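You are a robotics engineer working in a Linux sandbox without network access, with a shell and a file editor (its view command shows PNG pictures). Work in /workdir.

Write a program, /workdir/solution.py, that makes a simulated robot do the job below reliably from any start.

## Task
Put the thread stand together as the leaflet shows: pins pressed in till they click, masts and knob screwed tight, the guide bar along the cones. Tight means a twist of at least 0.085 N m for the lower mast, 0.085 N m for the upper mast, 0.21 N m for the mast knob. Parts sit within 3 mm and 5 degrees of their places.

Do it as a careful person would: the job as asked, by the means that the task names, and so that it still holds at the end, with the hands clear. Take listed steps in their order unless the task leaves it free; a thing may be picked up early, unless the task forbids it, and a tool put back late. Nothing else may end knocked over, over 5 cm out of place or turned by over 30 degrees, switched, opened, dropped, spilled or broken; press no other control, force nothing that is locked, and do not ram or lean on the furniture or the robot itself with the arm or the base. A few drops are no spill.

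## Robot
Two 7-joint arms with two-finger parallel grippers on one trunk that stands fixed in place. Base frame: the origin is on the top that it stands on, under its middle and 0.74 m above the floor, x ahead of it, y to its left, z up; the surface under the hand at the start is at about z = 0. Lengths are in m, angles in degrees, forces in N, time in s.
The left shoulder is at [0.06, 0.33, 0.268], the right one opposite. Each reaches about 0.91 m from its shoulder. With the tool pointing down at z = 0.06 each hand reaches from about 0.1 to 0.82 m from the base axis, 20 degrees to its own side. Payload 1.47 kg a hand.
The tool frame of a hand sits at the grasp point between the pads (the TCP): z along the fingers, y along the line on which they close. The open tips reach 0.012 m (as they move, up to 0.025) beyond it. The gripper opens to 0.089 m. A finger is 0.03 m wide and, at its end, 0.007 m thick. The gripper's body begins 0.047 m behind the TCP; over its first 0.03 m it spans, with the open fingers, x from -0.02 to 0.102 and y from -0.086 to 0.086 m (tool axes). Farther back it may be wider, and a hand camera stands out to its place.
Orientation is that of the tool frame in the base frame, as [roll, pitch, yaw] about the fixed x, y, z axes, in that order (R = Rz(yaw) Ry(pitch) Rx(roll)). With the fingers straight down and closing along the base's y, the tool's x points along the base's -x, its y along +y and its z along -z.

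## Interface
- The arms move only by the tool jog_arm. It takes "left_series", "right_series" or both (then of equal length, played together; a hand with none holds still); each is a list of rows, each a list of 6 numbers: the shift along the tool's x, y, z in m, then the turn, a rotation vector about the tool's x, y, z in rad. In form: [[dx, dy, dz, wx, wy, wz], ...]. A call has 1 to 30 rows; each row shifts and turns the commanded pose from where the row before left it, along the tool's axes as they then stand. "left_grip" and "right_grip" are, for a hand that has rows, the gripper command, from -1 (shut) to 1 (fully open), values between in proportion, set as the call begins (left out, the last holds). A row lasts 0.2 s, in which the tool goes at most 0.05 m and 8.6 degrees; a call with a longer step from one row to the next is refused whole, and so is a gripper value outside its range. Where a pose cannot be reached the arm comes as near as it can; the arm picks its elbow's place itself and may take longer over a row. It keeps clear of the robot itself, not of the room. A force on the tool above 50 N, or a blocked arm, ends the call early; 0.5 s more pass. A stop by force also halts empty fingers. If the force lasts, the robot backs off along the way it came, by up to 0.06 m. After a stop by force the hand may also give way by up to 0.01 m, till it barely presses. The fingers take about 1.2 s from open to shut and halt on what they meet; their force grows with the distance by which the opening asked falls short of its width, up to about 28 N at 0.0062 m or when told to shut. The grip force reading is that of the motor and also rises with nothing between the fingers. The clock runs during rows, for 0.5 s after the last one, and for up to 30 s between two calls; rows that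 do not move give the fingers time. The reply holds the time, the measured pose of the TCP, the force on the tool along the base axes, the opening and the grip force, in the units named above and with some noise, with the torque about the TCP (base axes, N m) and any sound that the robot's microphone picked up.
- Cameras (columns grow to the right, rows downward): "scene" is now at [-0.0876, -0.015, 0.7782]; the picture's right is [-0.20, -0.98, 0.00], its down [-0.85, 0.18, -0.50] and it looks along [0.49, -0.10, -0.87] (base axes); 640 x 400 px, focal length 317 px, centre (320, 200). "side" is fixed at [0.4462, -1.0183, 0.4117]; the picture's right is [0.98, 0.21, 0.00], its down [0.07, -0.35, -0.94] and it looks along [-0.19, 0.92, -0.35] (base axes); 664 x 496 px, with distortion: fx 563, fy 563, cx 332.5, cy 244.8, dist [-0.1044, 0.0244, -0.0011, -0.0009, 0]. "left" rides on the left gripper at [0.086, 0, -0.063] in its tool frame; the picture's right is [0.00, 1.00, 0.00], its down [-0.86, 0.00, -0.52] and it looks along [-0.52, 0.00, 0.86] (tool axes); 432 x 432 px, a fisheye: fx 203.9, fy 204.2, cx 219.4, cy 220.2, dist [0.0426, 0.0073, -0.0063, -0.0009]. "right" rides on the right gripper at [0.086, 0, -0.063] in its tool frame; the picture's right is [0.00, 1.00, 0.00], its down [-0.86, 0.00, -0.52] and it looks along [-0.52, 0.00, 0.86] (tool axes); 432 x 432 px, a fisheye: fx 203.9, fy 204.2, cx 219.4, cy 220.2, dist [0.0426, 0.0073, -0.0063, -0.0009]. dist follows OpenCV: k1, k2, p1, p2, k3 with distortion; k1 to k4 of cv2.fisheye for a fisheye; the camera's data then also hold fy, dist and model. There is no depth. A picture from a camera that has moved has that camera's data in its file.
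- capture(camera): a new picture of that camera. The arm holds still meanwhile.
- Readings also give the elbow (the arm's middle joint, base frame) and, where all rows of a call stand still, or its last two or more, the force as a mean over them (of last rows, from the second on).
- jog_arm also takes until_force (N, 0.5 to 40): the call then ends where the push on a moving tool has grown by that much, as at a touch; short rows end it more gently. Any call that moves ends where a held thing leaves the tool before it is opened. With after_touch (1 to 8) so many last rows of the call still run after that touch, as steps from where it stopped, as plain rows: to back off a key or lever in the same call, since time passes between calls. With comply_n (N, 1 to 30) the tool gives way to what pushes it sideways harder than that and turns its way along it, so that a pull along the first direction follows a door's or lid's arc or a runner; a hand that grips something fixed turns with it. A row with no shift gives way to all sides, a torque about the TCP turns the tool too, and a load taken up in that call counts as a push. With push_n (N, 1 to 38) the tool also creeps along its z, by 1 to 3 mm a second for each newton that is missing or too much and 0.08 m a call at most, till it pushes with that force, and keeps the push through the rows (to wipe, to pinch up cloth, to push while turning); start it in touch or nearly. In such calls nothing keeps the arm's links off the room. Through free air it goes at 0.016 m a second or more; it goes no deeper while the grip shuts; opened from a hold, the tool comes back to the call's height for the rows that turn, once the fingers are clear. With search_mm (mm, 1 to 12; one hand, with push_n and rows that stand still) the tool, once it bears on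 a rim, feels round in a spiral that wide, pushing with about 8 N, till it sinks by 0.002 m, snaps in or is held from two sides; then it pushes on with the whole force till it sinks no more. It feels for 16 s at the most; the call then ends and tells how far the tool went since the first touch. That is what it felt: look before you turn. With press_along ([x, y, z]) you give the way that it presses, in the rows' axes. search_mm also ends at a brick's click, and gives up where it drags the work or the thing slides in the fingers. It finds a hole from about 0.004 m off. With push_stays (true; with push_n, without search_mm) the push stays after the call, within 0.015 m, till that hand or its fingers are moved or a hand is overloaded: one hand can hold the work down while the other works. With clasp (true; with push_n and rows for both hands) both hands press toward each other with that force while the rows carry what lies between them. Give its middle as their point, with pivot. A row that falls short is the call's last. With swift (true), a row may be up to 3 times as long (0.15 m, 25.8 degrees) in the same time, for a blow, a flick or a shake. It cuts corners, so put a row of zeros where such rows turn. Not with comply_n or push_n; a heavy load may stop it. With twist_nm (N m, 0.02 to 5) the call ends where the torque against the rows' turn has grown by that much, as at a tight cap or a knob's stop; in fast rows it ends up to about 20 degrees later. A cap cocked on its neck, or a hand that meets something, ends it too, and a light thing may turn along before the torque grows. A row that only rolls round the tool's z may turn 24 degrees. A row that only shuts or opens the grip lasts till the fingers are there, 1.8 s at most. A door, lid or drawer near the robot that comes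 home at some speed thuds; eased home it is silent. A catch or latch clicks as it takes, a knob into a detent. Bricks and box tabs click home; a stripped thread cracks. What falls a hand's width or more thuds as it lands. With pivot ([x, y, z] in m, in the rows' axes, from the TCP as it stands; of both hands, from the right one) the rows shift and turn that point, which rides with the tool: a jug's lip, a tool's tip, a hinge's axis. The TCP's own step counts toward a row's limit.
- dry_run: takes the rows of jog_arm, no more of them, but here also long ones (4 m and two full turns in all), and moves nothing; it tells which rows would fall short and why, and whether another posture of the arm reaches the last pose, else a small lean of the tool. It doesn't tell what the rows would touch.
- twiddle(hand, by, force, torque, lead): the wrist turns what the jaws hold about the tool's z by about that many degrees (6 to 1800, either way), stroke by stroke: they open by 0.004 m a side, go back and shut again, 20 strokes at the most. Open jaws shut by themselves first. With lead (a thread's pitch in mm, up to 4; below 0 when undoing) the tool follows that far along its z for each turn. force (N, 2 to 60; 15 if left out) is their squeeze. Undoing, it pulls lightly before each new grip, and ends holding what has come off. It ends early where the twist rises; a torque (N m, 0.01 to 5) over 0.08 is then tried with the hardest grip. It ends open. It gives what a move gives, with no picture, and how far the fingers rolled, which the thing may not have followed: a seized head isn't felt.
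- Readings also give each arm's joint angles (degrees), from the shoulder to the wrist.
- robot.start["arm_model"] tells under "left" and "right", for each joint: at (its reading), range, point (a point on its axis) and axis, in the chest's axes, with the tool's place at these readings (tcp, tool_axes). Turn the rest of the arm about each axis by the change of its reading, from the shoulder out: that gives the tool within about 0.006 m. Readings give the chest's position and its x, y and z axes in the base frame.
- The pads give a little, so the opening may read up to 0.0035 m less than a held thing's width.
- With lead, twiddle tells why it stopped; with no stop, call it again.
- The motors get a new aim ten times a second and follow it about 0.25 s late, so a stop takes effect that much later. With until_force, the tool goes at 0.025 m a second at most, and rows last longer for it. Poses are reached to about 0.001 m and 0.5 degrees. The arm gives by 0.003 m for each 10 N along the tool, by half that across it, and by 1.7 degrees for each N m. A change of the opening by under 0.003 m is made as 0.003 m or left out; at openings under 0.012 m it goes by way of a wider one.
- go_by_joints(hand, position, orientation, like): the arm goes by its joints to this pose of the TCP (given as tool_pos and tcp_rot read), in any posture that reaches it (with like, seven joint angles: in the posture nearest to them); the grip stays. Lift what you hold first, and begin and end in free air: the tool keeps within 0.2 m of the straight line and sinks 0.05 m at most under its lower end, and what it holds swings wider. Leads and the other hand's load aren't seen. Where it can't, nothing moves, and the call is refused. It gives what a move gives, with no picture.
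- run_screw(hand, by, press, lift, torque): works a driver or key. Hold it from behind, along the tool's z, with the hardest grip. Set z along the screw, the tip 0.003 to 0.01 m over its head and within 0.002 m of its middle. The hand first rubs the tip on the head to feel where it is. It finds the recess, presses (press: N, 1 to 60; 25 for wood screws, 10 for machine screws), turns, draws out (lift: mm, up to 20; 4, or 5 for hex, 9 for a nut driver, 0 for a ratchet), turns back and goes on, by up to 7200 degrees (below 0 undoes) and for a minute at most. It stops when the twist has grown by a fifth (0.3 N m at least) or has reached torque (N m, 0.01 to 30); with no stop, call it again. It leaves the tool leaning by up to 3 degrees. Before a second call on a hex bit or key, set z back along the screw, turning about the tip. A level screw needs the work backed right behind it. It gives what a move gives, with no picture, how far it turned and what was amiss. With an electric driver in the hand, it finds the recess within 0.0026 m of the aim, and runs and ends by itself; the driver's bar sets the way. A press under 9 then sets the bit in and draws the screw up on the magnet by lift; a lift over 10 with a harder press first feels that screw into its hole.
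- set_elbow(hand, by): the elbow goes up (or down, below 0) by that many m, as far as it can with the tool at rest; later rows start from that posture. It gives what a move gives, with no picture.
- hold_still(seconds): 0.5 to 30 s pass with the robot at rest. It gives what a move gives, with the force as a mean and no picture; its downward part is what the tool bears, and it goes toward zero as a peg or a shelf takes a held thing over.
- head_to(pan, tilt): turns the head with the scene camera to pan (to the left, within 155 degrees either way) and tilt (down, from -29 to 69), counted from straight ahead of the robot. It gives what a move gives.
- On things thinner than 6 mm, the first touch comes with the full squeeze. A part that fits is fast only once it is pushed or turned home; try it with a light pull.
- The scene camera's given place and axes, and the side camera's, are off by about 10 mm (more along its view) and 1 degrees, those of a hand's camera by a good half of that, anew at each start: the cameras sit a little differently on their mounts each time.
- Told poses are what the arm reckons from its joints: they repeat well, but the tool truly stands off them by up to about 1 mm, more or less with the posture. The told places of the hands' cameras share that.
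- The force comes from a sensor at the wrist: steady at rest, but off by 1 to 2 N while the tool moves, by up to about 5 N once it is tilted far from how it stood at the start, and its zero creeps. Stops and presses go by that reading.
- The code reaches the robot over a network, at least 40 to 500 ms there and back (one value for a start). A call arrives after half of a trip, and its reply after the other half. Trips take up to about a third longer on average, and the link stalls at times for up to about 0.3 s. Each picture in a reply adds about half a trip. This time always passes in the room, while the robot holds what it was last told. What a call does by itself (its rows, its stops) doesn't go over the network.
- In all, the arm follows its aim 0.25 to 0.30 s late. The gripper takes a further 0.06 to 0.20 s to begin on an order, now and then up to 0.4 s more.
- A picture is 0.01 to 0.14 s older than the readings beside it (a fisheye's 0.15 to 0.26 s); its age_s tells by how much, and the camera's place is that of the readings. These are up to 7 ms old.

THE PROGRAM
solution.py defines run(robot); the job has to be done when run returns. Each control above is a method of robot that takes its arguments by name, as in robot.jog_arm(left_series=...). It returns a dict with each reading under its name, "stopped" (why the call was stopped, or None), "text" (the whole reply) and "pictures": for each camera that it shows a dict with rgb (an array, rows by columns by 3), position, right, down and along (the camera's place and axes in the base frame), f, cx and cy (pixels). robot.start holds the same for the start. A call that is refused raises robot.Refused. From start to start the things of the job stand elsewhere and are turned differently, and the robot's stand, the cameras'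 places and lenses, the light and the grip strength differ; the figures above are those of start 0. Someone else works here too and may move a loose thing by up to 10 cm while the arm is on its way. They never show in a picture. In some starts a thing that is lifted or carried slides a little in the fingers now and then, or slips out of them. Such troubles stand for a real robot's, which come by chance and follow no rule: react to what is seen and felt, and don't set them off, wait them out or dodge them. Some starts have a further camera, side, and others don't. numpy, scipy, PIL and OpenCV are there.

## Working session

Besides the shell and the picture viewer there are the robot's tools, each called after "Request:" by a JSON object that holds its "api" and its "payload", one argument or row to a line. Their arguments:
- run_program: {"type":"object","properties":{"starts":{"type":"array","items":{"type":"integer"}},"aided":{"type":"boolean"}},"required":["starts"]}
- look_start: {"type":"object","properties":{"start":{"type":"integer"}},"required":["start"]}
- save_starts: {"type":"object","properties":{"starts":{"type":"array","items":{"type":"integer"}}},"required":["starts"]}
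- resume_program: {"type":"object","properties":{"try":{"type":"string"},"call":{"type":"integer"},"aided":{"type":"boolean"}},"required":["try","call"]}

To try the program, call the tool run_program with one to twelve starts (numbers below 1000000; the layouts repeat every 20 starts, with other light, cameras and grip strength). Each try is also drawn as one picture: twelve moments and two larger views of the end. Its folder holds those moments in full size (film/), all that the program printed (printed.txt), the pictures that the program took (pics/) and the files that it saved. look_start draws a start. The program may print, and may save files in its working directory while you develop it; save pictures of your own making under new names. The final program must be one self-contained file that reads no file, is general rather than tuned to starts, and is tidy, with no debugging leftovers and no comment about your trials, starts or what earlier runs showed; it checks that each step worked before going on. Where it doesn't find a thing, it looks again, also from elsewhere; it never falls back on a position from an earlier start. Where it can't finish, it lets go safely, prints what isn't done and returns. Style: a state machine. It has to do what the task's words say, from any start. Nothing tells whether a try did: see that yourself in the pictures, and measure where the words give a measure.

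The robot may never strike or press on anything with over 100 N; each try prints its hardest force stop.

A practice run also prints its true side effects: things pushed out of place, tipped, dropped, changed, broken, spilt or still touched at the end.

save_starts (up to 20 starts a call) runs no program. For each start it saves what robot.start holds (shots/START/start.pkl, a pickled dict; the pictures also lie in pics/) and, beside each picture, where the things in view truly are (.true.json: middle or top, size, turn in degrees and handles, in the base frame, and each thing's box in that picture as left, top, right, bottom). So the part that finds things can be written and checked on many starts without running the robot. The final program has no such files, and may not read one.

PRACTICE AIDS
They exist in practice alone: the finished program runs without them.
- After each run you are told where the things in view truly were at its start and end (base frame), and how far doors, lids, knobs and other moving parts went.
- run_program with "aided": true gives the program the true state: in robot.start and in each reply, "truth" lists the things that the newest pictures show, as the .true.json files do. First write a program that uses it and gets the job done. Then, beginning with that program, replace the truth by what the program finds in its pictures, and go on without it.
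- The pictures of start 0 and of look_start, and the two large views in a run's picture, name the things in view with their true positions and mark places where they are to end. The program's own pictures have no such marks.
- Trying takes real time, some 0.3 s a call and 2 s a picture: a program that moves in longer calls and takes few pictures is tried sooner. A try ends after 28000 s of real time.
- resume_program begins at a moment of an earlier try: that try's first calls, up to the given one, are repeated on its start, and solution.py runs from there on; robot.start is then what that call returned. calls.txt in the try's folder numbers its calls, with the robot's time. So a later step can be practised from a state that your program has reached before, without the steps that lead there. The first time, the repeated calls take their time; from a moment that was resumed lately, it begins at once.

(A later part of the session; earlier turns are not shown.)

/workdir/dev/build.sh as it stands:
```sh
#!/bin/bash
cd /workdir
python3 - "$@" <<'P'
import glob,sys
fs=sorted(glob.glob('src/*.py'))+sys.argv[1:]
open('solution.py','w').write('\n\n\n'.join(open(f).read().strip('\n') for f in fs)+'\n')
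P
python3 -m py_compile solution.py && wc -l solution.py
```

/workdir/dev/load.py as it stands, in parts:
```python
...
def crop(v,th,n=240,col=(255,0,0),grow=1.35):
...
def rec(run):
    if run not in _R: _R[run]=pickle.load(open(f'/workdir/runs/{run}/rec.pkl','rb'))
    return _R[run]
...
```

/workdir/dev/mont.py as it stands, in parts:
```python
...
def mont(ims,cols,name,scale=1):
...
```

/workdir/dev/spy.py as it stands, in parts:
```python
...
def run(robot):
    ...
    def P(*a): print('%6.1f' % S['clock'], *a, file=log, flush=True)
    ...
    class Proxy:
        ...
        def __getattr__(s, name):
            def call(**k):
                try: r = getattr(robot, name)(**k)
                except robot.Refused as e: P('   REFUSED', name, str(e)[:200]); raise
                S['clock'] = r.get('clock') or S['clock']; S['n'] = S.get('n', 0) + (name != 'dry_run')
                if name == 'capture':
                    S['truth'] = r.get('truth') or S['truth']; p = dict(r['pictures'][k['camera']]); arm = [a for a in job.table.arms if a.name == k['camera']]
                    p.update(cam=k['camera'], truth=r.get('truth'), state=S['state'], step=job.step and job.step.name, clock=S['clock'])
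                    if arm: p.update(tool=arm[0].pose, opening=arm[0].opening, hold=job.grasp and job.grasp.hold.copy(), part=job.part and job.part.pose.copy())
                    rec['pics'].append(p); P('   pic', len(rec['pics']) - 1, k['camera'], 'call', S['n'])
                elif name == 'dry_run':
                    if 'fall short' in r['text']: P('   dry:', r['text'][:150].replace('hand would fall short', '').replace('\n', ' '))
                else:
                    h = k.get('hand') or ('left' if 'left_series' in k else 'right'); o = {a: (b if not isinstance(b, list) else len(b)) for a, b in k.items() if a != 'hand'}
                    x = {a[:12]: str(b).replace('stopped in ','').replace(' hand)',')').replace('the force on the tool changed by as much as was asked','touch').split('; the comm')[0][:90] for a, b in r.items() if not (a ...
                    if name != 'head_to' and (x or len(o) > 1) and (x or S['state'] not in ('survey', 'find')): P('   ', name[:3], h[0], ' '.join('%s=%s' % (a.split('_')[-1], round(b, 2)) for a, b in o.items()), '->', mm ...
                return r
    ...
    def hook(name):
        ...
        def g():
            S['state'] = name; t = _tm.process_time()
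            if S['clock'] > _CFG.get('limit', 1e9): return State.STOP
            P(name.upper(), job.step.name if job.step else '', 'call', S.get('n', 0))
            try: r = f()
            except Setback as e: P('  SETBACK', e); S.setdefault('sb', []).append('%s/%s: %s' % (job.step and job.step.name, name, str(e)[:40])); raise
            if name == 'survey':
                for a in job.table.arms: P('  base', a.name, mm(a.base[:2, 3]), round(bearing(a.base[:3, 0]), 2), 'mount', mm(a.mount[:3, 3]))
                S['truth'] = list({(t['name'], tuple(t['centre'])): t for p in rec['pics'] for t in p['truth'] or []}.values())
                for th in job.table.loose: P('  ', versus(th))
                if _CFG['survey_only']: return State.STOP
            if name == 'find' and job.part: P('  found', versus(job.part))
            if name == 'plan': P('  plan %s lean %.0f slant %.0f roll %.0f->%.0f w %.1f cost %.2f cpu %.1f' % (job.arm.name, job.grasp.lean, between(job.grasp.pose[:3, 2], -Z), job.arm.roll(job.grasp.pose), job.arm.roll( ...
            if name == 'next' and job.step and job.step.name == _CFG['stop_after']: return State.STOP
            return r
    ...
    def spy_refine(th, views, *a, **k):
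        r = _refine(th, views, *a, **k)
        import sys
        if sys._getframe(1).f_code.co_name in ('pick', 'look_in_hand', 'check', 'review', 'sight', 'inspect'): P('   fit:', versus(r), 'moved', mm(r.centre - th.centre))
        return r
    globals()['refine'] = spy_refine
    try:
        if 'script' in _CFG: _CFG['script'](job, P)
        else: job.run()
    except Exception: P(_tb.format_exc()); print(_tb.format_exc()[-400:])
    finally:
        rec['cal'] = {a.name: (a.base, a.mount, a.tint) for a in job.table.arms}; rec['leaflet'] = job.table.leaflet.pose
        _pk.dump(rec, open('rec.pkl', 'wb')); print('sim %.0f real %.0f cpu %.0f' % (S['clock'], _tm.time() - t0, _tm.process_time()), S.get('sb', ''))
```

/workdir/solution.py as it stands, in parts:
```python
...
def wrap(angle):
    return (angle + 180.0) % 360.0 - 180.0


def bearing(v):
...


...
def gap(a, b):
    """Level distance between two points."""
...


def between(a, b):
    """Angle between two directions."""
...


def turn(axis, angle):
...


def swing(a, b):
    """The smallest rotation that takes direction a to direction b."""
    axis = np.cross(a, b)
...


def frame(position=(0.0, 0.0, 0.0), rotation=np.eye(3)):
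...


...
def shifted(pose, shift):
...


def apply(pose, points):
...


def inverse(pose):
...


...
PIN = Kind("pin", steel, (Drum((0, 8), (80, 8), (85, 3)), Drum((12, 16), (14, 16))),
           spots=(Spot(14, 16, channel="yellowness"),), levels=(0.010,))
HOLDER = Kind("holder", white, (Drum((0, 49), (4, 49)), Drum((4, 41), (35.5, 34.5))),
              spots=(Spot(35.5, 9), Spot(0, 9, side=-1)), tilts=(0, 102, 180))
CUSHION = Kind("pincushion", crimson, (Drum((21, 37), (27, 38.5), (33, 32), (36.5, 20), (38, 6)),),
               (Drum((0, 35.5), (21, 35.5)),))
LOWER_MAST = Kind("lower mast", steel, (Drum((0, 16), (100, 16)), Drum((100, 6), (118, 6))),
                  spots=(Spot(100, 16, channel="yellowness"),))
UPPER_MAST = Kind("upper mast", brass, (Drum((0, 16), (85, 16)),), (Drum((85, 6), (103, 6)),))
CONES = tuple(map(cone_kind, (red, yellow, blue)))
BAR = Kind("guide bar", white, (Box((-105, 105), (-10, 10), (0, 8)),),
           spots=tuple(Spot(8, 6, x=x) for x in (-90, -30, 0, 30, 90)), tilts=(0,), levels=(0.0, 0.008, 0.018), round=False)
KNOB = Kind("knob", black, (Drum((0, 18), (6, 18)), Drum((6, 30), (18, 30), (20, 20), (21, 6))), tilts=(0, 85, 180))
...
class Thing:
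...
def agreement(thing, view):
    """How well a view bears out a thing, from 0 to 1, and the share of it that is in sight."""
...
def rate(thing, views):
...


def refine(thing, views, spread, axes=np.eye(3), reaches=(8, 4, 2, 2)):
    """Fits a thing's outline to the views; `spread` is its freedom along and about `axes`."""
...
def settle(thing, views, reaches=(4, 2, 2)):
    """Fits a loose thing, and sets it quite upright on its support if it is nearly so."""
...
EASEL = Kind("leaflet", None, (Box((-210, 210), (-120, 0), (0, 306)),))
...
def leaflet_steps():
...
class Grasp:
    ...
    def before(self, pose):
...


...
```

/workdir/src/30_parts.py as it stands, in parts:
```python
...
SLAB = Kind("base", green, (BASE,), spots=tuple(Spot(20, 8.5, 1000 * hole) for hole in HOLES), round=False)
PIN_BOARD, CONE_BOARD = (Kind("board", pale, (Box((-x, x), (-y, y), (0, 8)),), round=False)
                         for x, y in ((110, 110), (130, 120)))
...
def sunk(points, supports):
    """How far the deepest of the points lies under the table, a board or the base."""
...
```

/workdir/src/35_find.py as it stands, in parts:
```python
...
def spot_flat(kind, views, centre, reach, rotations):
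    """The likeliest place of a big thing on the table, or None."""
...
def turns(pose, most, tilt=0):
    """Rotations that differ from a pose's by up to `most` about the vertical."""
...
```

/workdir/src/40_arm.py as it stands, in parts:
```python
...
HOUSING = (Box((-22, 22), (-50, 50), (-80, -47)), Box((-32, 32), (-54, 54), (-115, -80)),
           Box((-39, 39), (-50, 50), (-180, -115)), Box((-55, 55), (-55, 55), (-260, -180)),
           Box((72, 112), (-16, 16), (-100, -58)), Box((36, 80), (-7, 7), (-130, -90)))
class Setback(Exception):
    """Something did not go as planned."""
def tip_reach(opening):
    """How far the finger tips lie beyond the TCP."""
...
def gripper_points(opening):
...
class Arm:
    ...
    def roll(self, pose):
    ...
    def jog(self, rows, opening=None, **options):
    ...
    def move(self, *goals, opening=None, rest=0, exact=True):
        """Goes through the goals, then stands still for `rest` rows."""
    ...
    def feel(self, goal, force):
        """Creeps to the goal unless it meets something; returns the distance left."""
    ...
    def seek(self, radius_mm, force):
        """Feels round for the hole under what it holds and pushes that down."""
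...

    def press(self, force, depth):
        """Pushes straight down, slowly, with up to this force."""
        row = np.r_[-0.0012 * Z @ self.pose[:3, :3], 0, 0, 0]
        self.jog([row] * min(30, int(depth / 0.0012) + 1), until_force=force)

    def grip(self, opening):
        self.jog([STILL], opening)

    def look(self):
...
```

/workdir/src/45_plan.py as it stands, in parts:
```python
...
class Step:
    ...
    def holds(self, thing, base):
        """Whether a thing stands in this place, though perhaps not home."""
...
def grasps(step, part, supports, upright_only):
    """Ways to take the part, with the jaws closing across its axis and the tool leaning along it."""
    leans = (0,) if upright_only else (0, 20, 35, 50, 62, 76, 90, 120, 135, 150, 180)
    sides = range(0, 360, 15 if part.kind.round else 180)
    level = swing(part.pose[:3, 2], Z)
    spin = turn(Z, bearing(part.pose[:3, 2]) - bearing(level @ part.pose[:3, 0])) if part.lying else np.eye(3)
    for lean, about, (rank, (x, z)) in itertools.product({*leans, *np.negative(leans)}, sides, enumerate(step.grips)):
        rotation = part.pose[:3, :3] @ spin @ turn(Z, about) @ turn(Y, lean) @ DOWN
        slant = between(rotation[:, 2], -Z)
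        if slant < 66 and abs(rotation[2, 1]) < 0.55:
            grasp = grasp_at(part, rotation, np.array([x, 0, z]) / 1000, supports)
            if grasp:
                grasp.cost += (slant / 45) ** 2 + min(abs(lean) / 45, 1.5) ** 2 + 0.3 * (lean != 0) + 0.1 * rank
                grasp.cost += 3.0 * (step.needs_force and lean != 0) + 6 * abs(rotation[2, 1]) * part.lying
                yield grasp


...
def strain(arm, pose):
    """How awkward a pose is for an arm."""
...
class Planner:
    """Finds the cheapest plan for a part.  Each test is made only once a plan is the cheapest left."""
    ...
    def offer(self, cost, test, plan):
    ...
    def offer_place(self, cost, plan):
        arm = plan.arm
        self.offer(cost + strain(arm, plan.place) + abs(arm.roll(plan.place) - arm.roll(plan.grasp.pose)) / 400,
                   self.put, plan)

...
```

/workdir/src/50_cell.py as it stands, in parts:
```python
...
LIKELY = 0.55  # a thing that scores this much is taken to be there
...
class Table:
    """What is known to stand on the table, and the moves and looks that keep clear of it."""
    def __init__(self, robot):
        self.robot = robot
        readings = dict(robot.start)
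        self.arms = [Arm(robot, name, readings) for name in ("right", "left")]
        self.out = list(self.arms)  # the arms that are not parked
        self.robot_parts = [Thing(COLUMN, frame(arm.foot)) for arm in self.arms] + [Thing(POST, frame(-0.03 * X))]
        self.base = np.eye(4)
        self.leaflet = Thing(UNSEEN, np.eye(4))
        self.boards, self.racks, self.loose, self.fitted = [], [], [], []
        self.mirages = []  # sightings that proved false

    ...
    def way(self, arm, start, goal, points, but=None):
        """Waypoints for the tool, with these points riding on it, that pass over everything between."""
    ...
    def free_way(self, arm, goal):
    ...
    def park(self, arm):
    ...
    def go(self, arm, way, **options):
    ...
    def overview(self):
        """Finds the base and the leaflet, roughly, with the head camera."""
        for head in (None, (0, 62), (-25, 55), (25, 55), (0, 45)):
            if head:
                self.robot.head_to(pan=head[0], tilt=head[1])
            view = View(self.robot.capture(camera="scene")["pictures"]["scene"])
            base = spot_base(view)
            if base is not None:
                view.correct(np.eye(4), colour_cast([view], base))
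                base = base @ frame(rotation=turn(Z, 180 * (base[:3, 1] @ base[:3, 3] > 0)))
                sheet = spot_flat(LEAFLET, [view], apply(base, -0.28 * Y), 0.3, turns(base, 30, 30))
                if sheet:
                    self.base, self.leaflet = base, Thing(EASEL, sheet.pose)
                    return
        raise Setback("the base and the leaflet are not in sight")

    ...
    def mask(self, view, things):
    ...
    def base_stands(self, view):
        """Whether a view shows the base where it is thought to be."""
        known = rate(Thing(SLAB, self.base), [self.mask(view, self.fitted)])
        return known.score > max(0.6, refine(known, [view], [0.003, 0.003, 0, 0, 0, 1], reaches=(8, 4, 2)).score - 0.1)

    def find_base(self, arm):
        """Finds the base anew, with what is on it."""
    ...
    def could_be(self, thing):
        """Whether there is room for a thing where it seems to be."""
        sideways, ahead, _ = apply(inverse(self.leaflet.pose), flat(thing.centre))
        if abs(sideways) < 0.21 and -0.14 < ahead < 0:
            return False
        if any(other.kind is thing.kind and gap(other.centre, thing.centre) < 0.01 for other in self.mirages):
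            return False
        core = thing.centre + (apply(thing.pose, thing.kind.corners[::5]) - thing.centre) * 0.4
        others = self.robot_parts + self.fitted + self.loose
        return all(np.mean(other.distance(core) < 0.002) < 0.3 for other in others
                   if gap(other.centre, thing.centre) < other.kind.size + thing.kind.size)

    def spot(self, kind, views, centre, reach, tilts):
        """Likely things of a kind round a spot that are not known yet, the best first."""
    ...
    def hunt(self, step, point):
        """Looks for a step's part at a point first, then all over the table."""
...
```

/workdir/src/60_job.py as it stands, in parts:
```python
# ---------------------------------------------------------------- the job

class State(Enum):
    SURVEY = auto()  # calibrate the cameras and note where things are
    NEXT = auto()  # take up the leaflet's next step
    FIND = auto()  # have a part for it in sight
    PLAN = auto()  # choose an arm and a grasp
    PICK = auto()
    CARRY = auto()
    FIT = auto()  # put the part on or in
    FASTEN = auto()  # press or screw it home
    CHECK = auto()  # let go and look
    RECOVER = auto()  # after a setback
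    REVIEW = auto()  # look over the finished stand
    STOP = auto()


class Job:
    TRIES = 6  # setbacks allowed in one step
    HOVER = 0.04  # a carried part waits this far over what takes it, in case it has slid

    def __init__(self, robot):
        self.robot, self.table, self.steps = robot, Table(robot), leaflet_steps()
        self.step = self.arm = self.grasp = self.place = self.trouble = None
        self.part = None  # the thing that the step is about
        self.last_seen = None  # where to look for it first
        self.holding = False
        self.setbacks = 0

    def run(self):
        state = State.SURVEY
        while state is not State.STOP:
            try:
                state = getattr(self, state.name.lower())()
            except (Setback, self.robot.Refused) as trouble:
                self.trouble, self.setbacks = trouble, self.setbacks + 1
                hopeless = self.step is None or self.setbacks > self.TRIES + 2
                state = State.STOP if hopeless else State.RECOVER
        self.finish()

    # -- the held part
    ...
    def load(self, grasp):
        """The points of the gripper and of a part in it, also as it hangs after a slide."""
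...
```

```bash
cd /workdir && python3 - <<'E'
def sub(f,a,b):
    s=open(f).read(); assert a in s,(f,a); open(f,'w').write(s.replace(a,b))
sub('src/50_cell.py','''                base = base @ frame(rotation=turn(Z, 180 * (base[:3, 1] @ base[:3, 3] > 0)))
''','')
sub('src/50_cell.py','''        known = rate(Thing(SLAB, self.base), [self.mask(view, self.fitted)])
        return known.score > max(0.6, refine(known, [view], [0.003, 0.003, 0, 0, 0, 1], reaches=(8, 4, 2)).score - 0.1)
''','''        slab = Thing(SLAB, self.base)
        score, share = agreement(slab, self.mask(view, self.fitted))
        return not share or score > max(0.6, refine(slab, [view], [0.003, 0.003, 0, 0, 0, 1]).score - 0.1)
''')
sub('src/50_cell.py','''        if any(other.kind is thing.kind and gap(other.centre, thing.centre) < 0.01 for other in self.mirages):''',
'''        if sum(other.kind is thing.kind and gap(other.centre, thing.centre) < 0.015 for other in self.missed) > 1:''')
sub('src/50_cell.py','self.mirages = []  # sightings that proved false','self.missed = []  # sightings at which the fingers found nothing')
sub('src/40_arm.py','''    def grip(self, opening):''','''    def screw(self, torque):
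        """Turns what it holds clockwise for a while; returns how far, and whether it is tight."""
        reply = self.robot.twiddle(hand=self.name, by=1800, force=25, torque=torque, lead=1)
        self.readings.update(reply)
        return reply["fingers rolled"], "torque asked" in str(reply["stopped"])

    def grip(self, opening):''')
sub('src/40_arm.py','''    def press(self, force, depth):
        """Pushes straight down, slowly, with up to this force."""
        row = np.r_[-0.0012 * Z @ self.pose[:3, :3], 0, 0, 0]
        self.jog([row] * min(30, int(depth / 0.0012) + 1), until_force=force)
''','''    def press(self, force):
        """Pushes slowly along the tool until it bears with this force."""
        for _ in range(2):
            if self.jog([np.r_[0.0012 * Z, 0, 0, 0]] * 30, until_force=force)["stopped"]:
                return
''')
open('src/60_job.py','w').write('''# ---------------------------------------------------------------- the job

class State(Enum):
    SURVEY = auto()  # calibrate the cameras and note where things are
    NEXT = auto()  # take up the leaflet's next step
    FIND = auto()  # look for its part
    PLAN = auto()  # choose an arm, a grasp and a way to put the part down
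    PICK = auto()
    SET_DOWN = auto()  # where the part can be taken in a better way
    CARRY = auto()  # to over its seat
    LOCATE = auto()  # find the base anew
    FIT = auto()  # put the part on or in
    FASTEN = auto()  # press or screw it home
    CHECK = auto()  # let go and look
    RECOVER = auto()  # after a setback
    REVIEW = auto()  # look over the finished stand
    STOP = auto()


class Job:
    TRIES = 10  # setbacks allowed in one step
    HOVER = 0.04  # a carried part waits this far over what takes it, in case it has slid

    def __init__(self, robot):
        self.robot, self.table, self.steps = robot, Table(robot), leaflet_steps()
        self.step = self.arm = self.grasp = self.place = self.trouble = self.failed_in = None
        self.part = None  # the thing that the step is about
        self.last_seen = None  # where to look for it first
        self.to_seat = self.just_seen = self.base_located = False
        self.ruled_out = []  # (arm, tool pose) that proved out of reach in this step
        self.setbacks = self.reviews = 0

    def run(self):
        state = State.SURVEY
        while state is not State.STOP:
            try:
                state = getattr(self, state.name.lower())()
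            except (Setback, self.robot.Refused) as trouble:
                self.trouble, self.failed_in, self.setbacks = trouble, state, self.setbacks + 1
                state = State.STOP if self.step is None or self.setbacks > self.TRIES else State.RECOVER
        self.finish()

    # -- the held part

    @property
    def holding(self):
        return self.arm is not None and len(self.arm.cargo) > 0

    def held(self):
        return Thing(self.step.kind, self.arm.pose @ self.grasp.hold)

    def foot_height(self):
        return self.held().pose[2, 3]

    def over_seat(self, height):
        """The tool pose that has the held part upright over its seat, its foot at this height."""
        seat, part = self.step.seat(self.table.base, height), (self.place @ self.grasp.hold)[:3, :3]
        rotation = swing(part[:, 2], Z) @ part
        if not self.step.kind.round:
            rotation = turn(Z, wrap(2 * (bearing(seat[:3, 0]) - bearing(rotation[:, 0]))) / 2) @ rotation
        return frame(seat[:3, 3], rotation) @ inverse(self.grasp.hold)

    def gripped(self):
        return self.arm.opening > 0.55 * self.grasp.width

    def bring(self, goal):
        """Carries the part to a tool pose, and corrects the grasp by what the hand camera shows there."""
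        table, arm = self.table, self.arm
        table.go(arm, table.way(arm, arm.pose, goal, arm.cargo, self.part))
        if not self.gripped():
            raise Setback("the part is not in the hand")
        view, tool, expected = arm.look(), arm.pose, self.held()
        slides = [way * length for way in (tool[:3, 2], -Z)[:1 + (self.grasp.lean > 5)]
                  for length in np.arange(-0.004, 0.04, 0.002)]
        guesses = [rate(Thing(expected.kind, shifted(expected.pose, slide)), [view]) for slide in slides]
        best = max(guesses, key=lambda thing: thing.score - 3 * np.linalg.norm(thing.centre - expected.centre))
        seen = refine(best, [view], [0.0015, 0.0003, 0.003, 0.2, 1.5, 0.2], tool[:3, :3], (3, 2, 2))
        if seen.score > 0.45:
            self.grasp.hold = inverse(tool) @ seen.pose
        return table.mask(view, [self.held()])

    def let_go(self):
        self.arm.grip(self.grasp.opening)
        self.arm.cargo = self.arm.cargo[:0]
        self.arm.move(self.grasp.before(self.arm.pose), rest=2, exact=False)

    def forget_part(self):
        self.table.loose = [thing for thing in self.table.loose if thing is not self.part]

    def note_part(self, thing):
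        self.forget_part()
        self.part, self.last_seen = thing, thing.centre
        self.table.loose.append(thing)

    def complete(self):
        self.forget_part()
        self.step.part = Thing(self.step.kind, self.step.seat(self.table.base, self.step.home))
        self.table.fitted.append(self.step.part)
        return State.NEXT

    # -- the states

    def survey(self):
        self.table.survey()
        return State.NEXT

    def next(self):
        self.step = next((step for step in self.steps if not step.part), None)
        if self.step is None:
            return State.REVIEW
        self.setbacks, self.ruled_out, self.just_seen = 0, [], False
        seat = self.step.seat(self.table.base, 0.0)[:3, 3]
        known = [thing for thing in self.table.loose if thing.kind is self.step.kind]
        self.part = min(known, key=lambda thing: gap(thing.centre, seat) - thing.score, default=None)
        self.last_seen = self.part.centre if self.part else seat
        if self.part and self.part.tilt < 25 and self.part.kind is not KNOB:
            return State.PLAN
        return State.FIND

    def find(self):
        self.forget_part()
        thing = self.table.hunt(self.step, self.last_seen)
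        if thing is None:
            self.trouble = f"no {self.step.kind.name} is to be seen"
            return State.STOP
        self.note_part(thing)
        self.just_seen = True
        if self.step.holds(thing, self.table.base) and not self.step.needs_force:
            return self.complete()
        return State.PLAN

    def plan(self):
        plan = Planner(self.table, self.step, self.part, self.ruled_out).best()
        self.arm, self.grasp, self.place, self.to_seat = plan.arm, plan.grasp, plan.place, plan.to_seat
        return State.PICK

    def sight(self):
        """The part's pose as the hand camera shows it just before the grasp."""
        part, view = self.part, self.arm.look()
        slide = np.array([0.004, 0.004, 0, 0, 0, 3.0 * (part.lying or not part.kind.round)])
        seen = refine(part, [view], slide, reaches=(5, 3, 2))
        if seen.score < LIKELY - 0.1 or gap(seen.centre, part.centre) > 0.006:
            if not self.just_seen:
                raise Setback("the part is not where it was")
            return part.pose
        if part.views:
            seen = refine(settle(part, part.views + (view,), self.table.supports), [view], slide / 3, reaches=(3, 2))
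        rotation = swing(part.pose[:3, 2], seen.pose[:3, 2]) @ part.pose[:3, :3] if part.kind.round else seen.pose[:3, :3]
        return frame(seen.centre, rotation) @ frame(-part.kind.middle)

    def pick(self):
        table, arm, grasp = self.table, self.arm, self.grasp
        table.go(arm, table.free_way(arm, grasp.before(grasp.pose)), opening=grasp.opening)
        pose = self.sight()
        grasp.pose = pose @ inverse(grasp.hold)
        grasp.pose = shifted(grasp.pose, Z * max(0.0, sunk(apply(grasp.pose, gripper_points(grasp.width)), table.supports) + 0.001))
        arm.move(grasp.pose @ frame(Z * (0.022 - grasp.backoff)))
        if arm.feel(grasp.pose, 6.0) > 0.005:
            table.missed.append(self.part)
            raise Setback("something is in the fingers' way")
        grasp.hold = inverse(arm.pose) @ pose
        arm.grip(0.0)
        if abs(arm.opening - grasp.width + 0.001) > 0.005:
            table.missed.append(self.part)
            self.let_go()
            raise Setback("the fingers did not close on the part")
        arm.cargo, arm.heard, self.base_located = grasp.load(self.step.kind), "", False
        if self.step.holds(self.part, table.base):
            return State.FASTEN
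        arm.move(shifted(arm.pose, 0.02 * Z))
        return State.CARRY if self.to_seat else State.SET_DOWN

    def set_down(self):
        self.bring(shifted(self.place, self.HOVER * Z))
        self.arm.feel(shifted(self.place, -0.003 * Z), 3.0)
        self.note_part(self.held())
        self.let_go()
        return State.FIND

    def carry(self):
        view = self.bring(self.over_seat(self.step.meets + self.HOVER))
        return State.FIT if self.base_located or self.table.base_stands(view) else State.LOCATE

    def locate(self):
        self.table.find_base(self.arm)
        self.base_located = True
        return State.CARRY

    def fit(self):
        arm, step = self.arm, self.step
        if step.kind is PIN:
            arm.feel(self.over_seat(step.meets - 0.003), 2.0)
            arm.seek(4, 15)
        else:
            entered = max(step.meets - 0.008, step.rests - 0.002)
            arm.feel(self.over_seat(entered), 3.0)
            if self.foot_height() > max(entered, step.rests) + 0.0018:
                arm.seek(5, 9)
            if self.foot_height() > step.rests + 0.001:
                arm.feel(self.over_seat(step.rests - 0.003), 6.0)
            if self.foot_height() > step.rests + 0.003:
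                raise Setback("the part does not go on")
        if not self.gripped():
            raise Setback("the part is not in the hand")
        if not step.needs_force:
            return State.CHECK
        if self.grasp.lean < 10:
            return State.FASTEN
        self.note_part(Thing(step.kind, step.seat(self.table.base, step.rests)))
        self.just_seen = False
        self.let_go()
        return State.PLAN

    def fasten(self):
        arm, step = self.arm, self.step
        if step.kind is PIN:
            arm.press(38)
            on_collar = arm.pose[2, 3] - tip_reach(arm.opening) < step.home + 0.0165
            if "snap" not in arm.heard and not on_collar:
                raise Setback("the pin did not click")
            return State.CHECK
        arm.cargo, tight = arm.cargo[:0], False
        self.last_seen = step.seat(self.table.base, 0.0)[:3, 3]
        for _ in range(6):
            rolled, tight = arm.screw(step.torque)
            step.rolled += rolled
            if tight:
                return State.CHECK
        raise Setback("the thread does not tighten")

    def check(self):
        table, step = self.table, self.step
        self.let_go()
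        home = Thing(step.kind, step.seat(table.base, step.home))
        self.last_seen = home.centre
        if step.kind is not PIN:
            seen = refine(home, [self.arm.look()], [0.001, 0.001, 0.002, 1, 1, 3 * (not step.kind.round)], reaches=(5, 3, 2))
            if seen.score < LIKELY - 0.1 or not step.holds(seen, table.base):
                raise Setback("the part is not in its place")
        return self.complete()

    def recover(self):
        arm = self.arm
        if "fell short" in str(self.trouble) and arm:
            self.ruled_out.append((arm, self.place if self.holding else self.grasp.pose))
        if self.holding and self.gripped():
            arm.move(shifted(arm.pose, 0.03 * Z), exact=False)
            if self.to_seat and self.setbacks % 3 and "fell short" not in str(self.trouble):
                return State.CARRY if self.base_located else State.LOCATE
            self.place, self.to_seat = self.grasp.pose, False
            return State.SET_DOWN
        if self.holding:
            arm.cargo, self.last_seen = arm.cargo[:0], arm.pose[:3, 3]
        if self.failed_in in (State.PICK, State.FIT, State.FASTEN):
            arm.move(self.grasp.before(arm.pose), exact=False)
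        return State.FIND

    def review(self):
        return State.STOP

    def finish(self):
        """Puts down what is still held, takes the hands away and tells what is left to do."""
        try:
            if self.holding and self.gripped():
                self.arm.feel(shifted(self.arm.pose, -self.held().bottom * Z), 3.0)
                self.let_go()
            for arm in list(self.table.out):
                self.table.park(arm)
        except (Setback, self.robot.Refused):
            pass
        left = [step.name for step in self.steps if not step.part]
        print(f"Not done: {', '.join(left)} ({self.trouble})" if left else "The thread stand is together.")


def run(robot):
    Job(robot).run()
''')
s=open('dev/spy.py').read()
s=s.replace("for a in job.table.arms: P('  base', a.name, mm(a.base[:2, 3]), round(bearing(a.base[:3, 0]), 2), 'mount', mm(a.mount[:3, 3]))","P('  base', mm(job.table.base[:2, 3]), round(bearing(job.table.base[:3, 0]), 2), 'boards', [(round(b.score, 2), mm(apply(inverse(job.table.base), b.centre)[:2])) for b in job.table.boards]); rec['base'] = job.table.base; rec['boards'] = [b.pose for b in job.table.boards]")
s=s.replace("{a.name: (a.base, a.mount, a.tint)","{a.name: (rec.get('base'), a.mount, a.tint)")
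s=s.replace("P('  plan %s lean","P('  ' + ('ASIDE ' if not job.to_seat else '') + 'plan %s lean")
s=s.replace("if name == 'find' and job.part: P(","if name == 'locate': P('  base', mm(job.table.base[:2, 3]), round(bearing(job.table.base[:3, 0]), 2))\n            if name == 'find' and r is not State.STOP: P(")
s=s.replace("('pick', 'look_in_hand', 'check', 'review', 'sight', 'inspect')","('bring', 'check', 'review', 'sight', 'inspect')")
s=s.replace("hold=job.grasp and job.grasp.hold.copy(), part=job.part and job.part.pose.copy())","hold=job.grasp and job.grasp.hold.copy(), part=job.part and job.part.pose.copy(), base=job.table.base, loose=[(t.kind.name, t.pose) for t in job.table.loose], fitted=[(t.kind.name, t.pose) for t in job.table.fitted])")
s=s.replace("S.setdefault('sb', []).append('%s/%s: %s' % (job.step and job.step.name, name, str(e)[:40]))","S.setdefault('sb', []).append('%s/%s: %s' % (job.step and job.step.name, name, 'DROP' if 'left the tool' in str(e) else str(e)[-24:]))")
s=s.replace("S.get('sb', ''))","'; '.join(S.get('sb', [])[:8]))")
open('dev/spy.py','w').write(s)
E
dev/build.sh dev/spy.py; python3 -m pyflakes solution.py 2>/dev/null | head; cat > /tmp/t9.py <<'E'
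exec(open('/workdir/dev/load.py').read())
class FakeRobot:
    class Refused(Exception): pass
    def __init__(s,n): s.start=pickle.load(open(f'/workdir/shots/{n%20}/start.pkl','rb'))
    def dry_run(s,**k): return {'text':'ok'}
def table_from(run):
    R=rec(run); T=Table(FakeRobot(int(run.split('start')[1]))); T.out=[]; T.base=R['cal']['left'][0]; T.leaflet=Thing(EASEL,R['leaflet'])
    V=[view(R,i) for i,p in enumerate(R['pics']) if p['state']=='survey' and p['cam']!='scene']
    return T,V
if __name__=='__main__':
  T,views=table_from('014_start5'); self=T; t=time.time()
  for side, board, kinds in ((1, PIN_BOARD, (HOLDER, CUSHION, PIN)),(-1, CONE_BOARD, (*CONES, BAR, UPPER_MAST, KNOB, LOWER_MAST))):
    centre = apply(self.base, (0.3 * side, -0.03, 0))
    nearest = sorted(views, key=lambda view: gap(view.eye, centre))[:7]
    self.boards += filter(None, [spot_flat(board, nearest, centre, 0.25, turns(self.base, 10))])
    for kind in kinds:
        found = self.spot(kind, nearest, centre, 0.3, kind.tilts[:1 if kind.thin else None]); print(kind.name,[(round(f.score,2),round(f.tilt),round(f.bottom*1000)) for f in found[:5]])
        self.loose += found[:3 if kind in (PIN, HOLDER) else 1]
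  print(time.time()-t,len(T.boards))
  S=leaflet_steps()
  def show(step,part):
    t=time.time()
    try:
        p=Planner(T,step,part,[]).best(); print(step.name,round(part.tilt),p.arm.name,p.to_seat,'lean %.0f slant %.0f->%.0f cost %.1f'%(p.grasp.lean,between(p.grasp.pose[:3,2],-Z),between(p.place[:3,2],-Z),p.grasp.cost),'tilt after %.0f'%Thing(part.kind,p.place@p.grasp.hold).tilt,apply(inverse(T.base),p.place[:3,3]),'%.1fs'%(time.time()-t))
    except Setback as e: print(step.name,round(part.tilt),e,'%.1fs'%(time.time()-t))
  show(S[9],[t for t in T.loose if t.kind is CONES[1]][0])
  for step,tilt,pos in ((S[0],94,(.27,-.1)),(S[0],94,(.17,0.0)),(S[3],102,(.076,.177)),(S[3],102,(.17,.05)),(S[3],180,(.17,.05)),(S[6],87,(.17,.05)),(S[7],90,(.15,-.05)),(S[13],85,(.17,.05)),(S[13],180,(.17,.05))):
    th=Thing(step.kind,frame((*pos,0),turn(Z,40)@turn(X,tilt))@frame(-step.kind.middle)); th.pose=shifted(th.pose,Z*sunk(apply(th.pose,th.kind.skin),T.supports)); show(step,th)
E
python3 /tmp/t9.py
```

```text
1742 solution.py
holder [(np.float64(0.98), 0, 8), (np.float64(0.97), 0, 0), (np.float64(0.93), 15, 0)]
pincushion [(np.float64(0.92), 0, 8)]
pin [(np.float64(0.84), 0, 10), (np.float64(0.78), 0, 10), (np.float64(0.74), 0, 10)]
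red cone [(np.float64(0.9), 0, 8)]
yellow cone [(np.float64(0.72), 94, 0)]
blue cone [(np.float64(0.87), 0, 0)]
guide bar [(np.float64(0.8), 4, 19), (np.float64(0.67), 3, 20), (np.float64(0.55), 2, 19), (np.float64(0.55), 2, 21)]
upper mast [(np.float64(0.71), 0, 8)]
knob [(np.float64(0.83), 0, 8)]
lower mast [(np.float64(0.77), 0, 8)]
46.71210956573486 2
yellow cone 94 right True lean 90 slant 4->90 cost 2.6 tilt after 0 [0.   0.04 0.08] 0.3s
left pin 94 right True lean 35 slant 59->35 cost 6.0 tilt after 0 [0.1  0.05 0.09] 0.1s
left pin 94 left True lean 76 slant 18->76 cost 6.3 tilt after 0 [0.08 0.06 0.06] 0.1s
left holder 102 right True lean 50 slant 54->50 cost 5.2 tilt after 0 [0.1  0.05 0.07] 0.4s
left holder 102 left True lean 76 slant 26->76 cost 3.5 tilt after 0 [0.08 0.05 0.06] 0.3s
left holder 180 left False lean 150 slant 30->48 cost 3.0 tilt after 102 [0.15 0.11 0.04] 3.4s
pincushion 87 left True lean 76 slant 11->76 cost 3.0 tilt after 0 [-0.07 -0.03  0.06] 0.4s
lower mast 90 right True lean 35 slant 55->35 cost 5.5 tilt after 0 [ 0.02 -0.04  0.13] 0.2s
knob 85 left True lean 90 slant 5->90 cost 5.7 tilt after 0 [ 0.01 -0.03  0.24] 0.2s
knob 180 right False lean 150 slant 30->65 cost 6.9 tilt after 85 [0.12 0.11 0.03] 1.7s
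```

```bash
cd /workdir && python3 - <<'E'
def sub(f,a,b):
    s=open(f).read(); assert a in s,(f,a); open(f,'w').write(s.replace(a,b))
f='src/45_plan.py'
sub(f,'(slant / 45) ** 2 + min(abs(lean) / 45, 1.5) ** 2 + 0.3','(slant / 45) ** 2 + 0.3')
sub(f,'''        self.offer(cost + strain(arm, plan.place) + abs(arm.roll(plan.place) - arm.roll(plan.grasp.pose)) / 400,
                   self.put, plan)''','''        cost += (between(plan.place[:3, 2], -Z) / 45) ** 2 + abs(arm.roll(plan.place) - arm.roll(plan.grasp.pose)) / 400
        self.offer(cost + strain(arm, plan.place), self.put, plan)''')
sub('src/40_arm.py','(-260, -180)','(-310, -180)')
E
cat > /tmp/v4.py <<'E'
__name__='x'
exec(open('/tmp/t9.py').read())
T,views=table_from('014_start5'); self=T
centre = apply(self.base, (-0.3, -0.03, 0)); nearest = sorted(views, key=lambda view: gap(view.eye, centre))[:7]
self.boards += filter(None, [spot_flat(CONE_BOARD, nearest, centre, 0.25, turns(self.base, 10))])
F=self.spot(BAR, nearest, centre, 0.3, BAR.tilts)
print([(round(f.score,2),f.centre*1000,round(f.tilt,1)) for f in F])
tr=Thing(BAR,frame((0.257,-0.42,.018),turn(Z,93))); print([np.round(agreement(tr,v),2) for v in nearest])
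mont([crop(v,tr,400) for v in nearest[:3]]+[crop(v,F[0],400) for v in nearest[:3]],3,'/tmp/a.png')
E
python3 /tmp/v4.py
```

```text
[(np.float64(0.8), array([ 256.38, -419.68,   23.73]), 4.0), (np.float64(0.67), array([ 253.21, -360.05,   25.13]), 3.1), (np.float64(0.55), array([ 260.24, -479.18,   25.08]), 2.5), (np.float64(0.55), array([ 258.88, -449.38,   26.59]), 1.5)]
[array([0.89, 1.  ]), array([0.75, 1.  ]), array([0.88, 1.  ]), array([0.87, 1.  ]), array([0.96, 0.95]), array([0., 0.]), array([0., 0.])]
```

View /tmp/a.png

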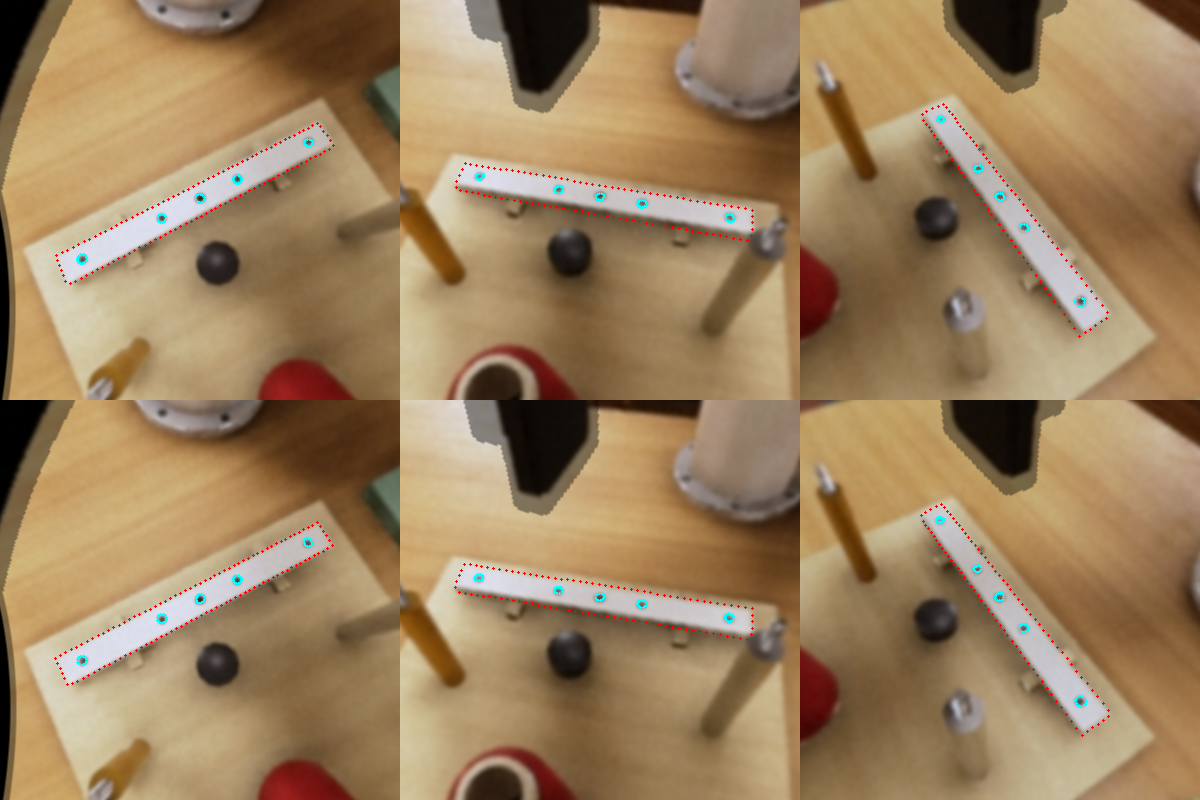

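```bash
cd /workdir && wc -l src/*.py dev/*.py && cat dev/build.sh
```

```text
   18 src/00_head.py
   84 src/10_geometry.py
   43 src/15_solids.py
  138 src/20_view.py
   78 src/25_base.py
  167 src/30_parts.py
  182 src/35_find.py
  172 src/40_arm.py
  246 src/45_plan.py
  243 src/50_cell.py
  276 src/60_job.py
   42 dev/arm0.py
   14 dev/cam.py
    1 dev/cfg.py
   38 dev/exp_collect.py
   60 dev/lib0.py
   48 dev/load.py
   10 dev/mont.py
   73 dev/spy.py
 1933 total
#!/bin/bash
cd /workdir
python3 - "$@" <<'P'
import glob,sys
fs=sorted(glob.glob('src/*.py'))+sys.argv[1:]
open('solution.py','w').write('\n\n\n'.join(open(f).read().strip('\n') for f in fs)+'\n')
P
python3 -m py_compile solution.py && wc -l solution.py
```

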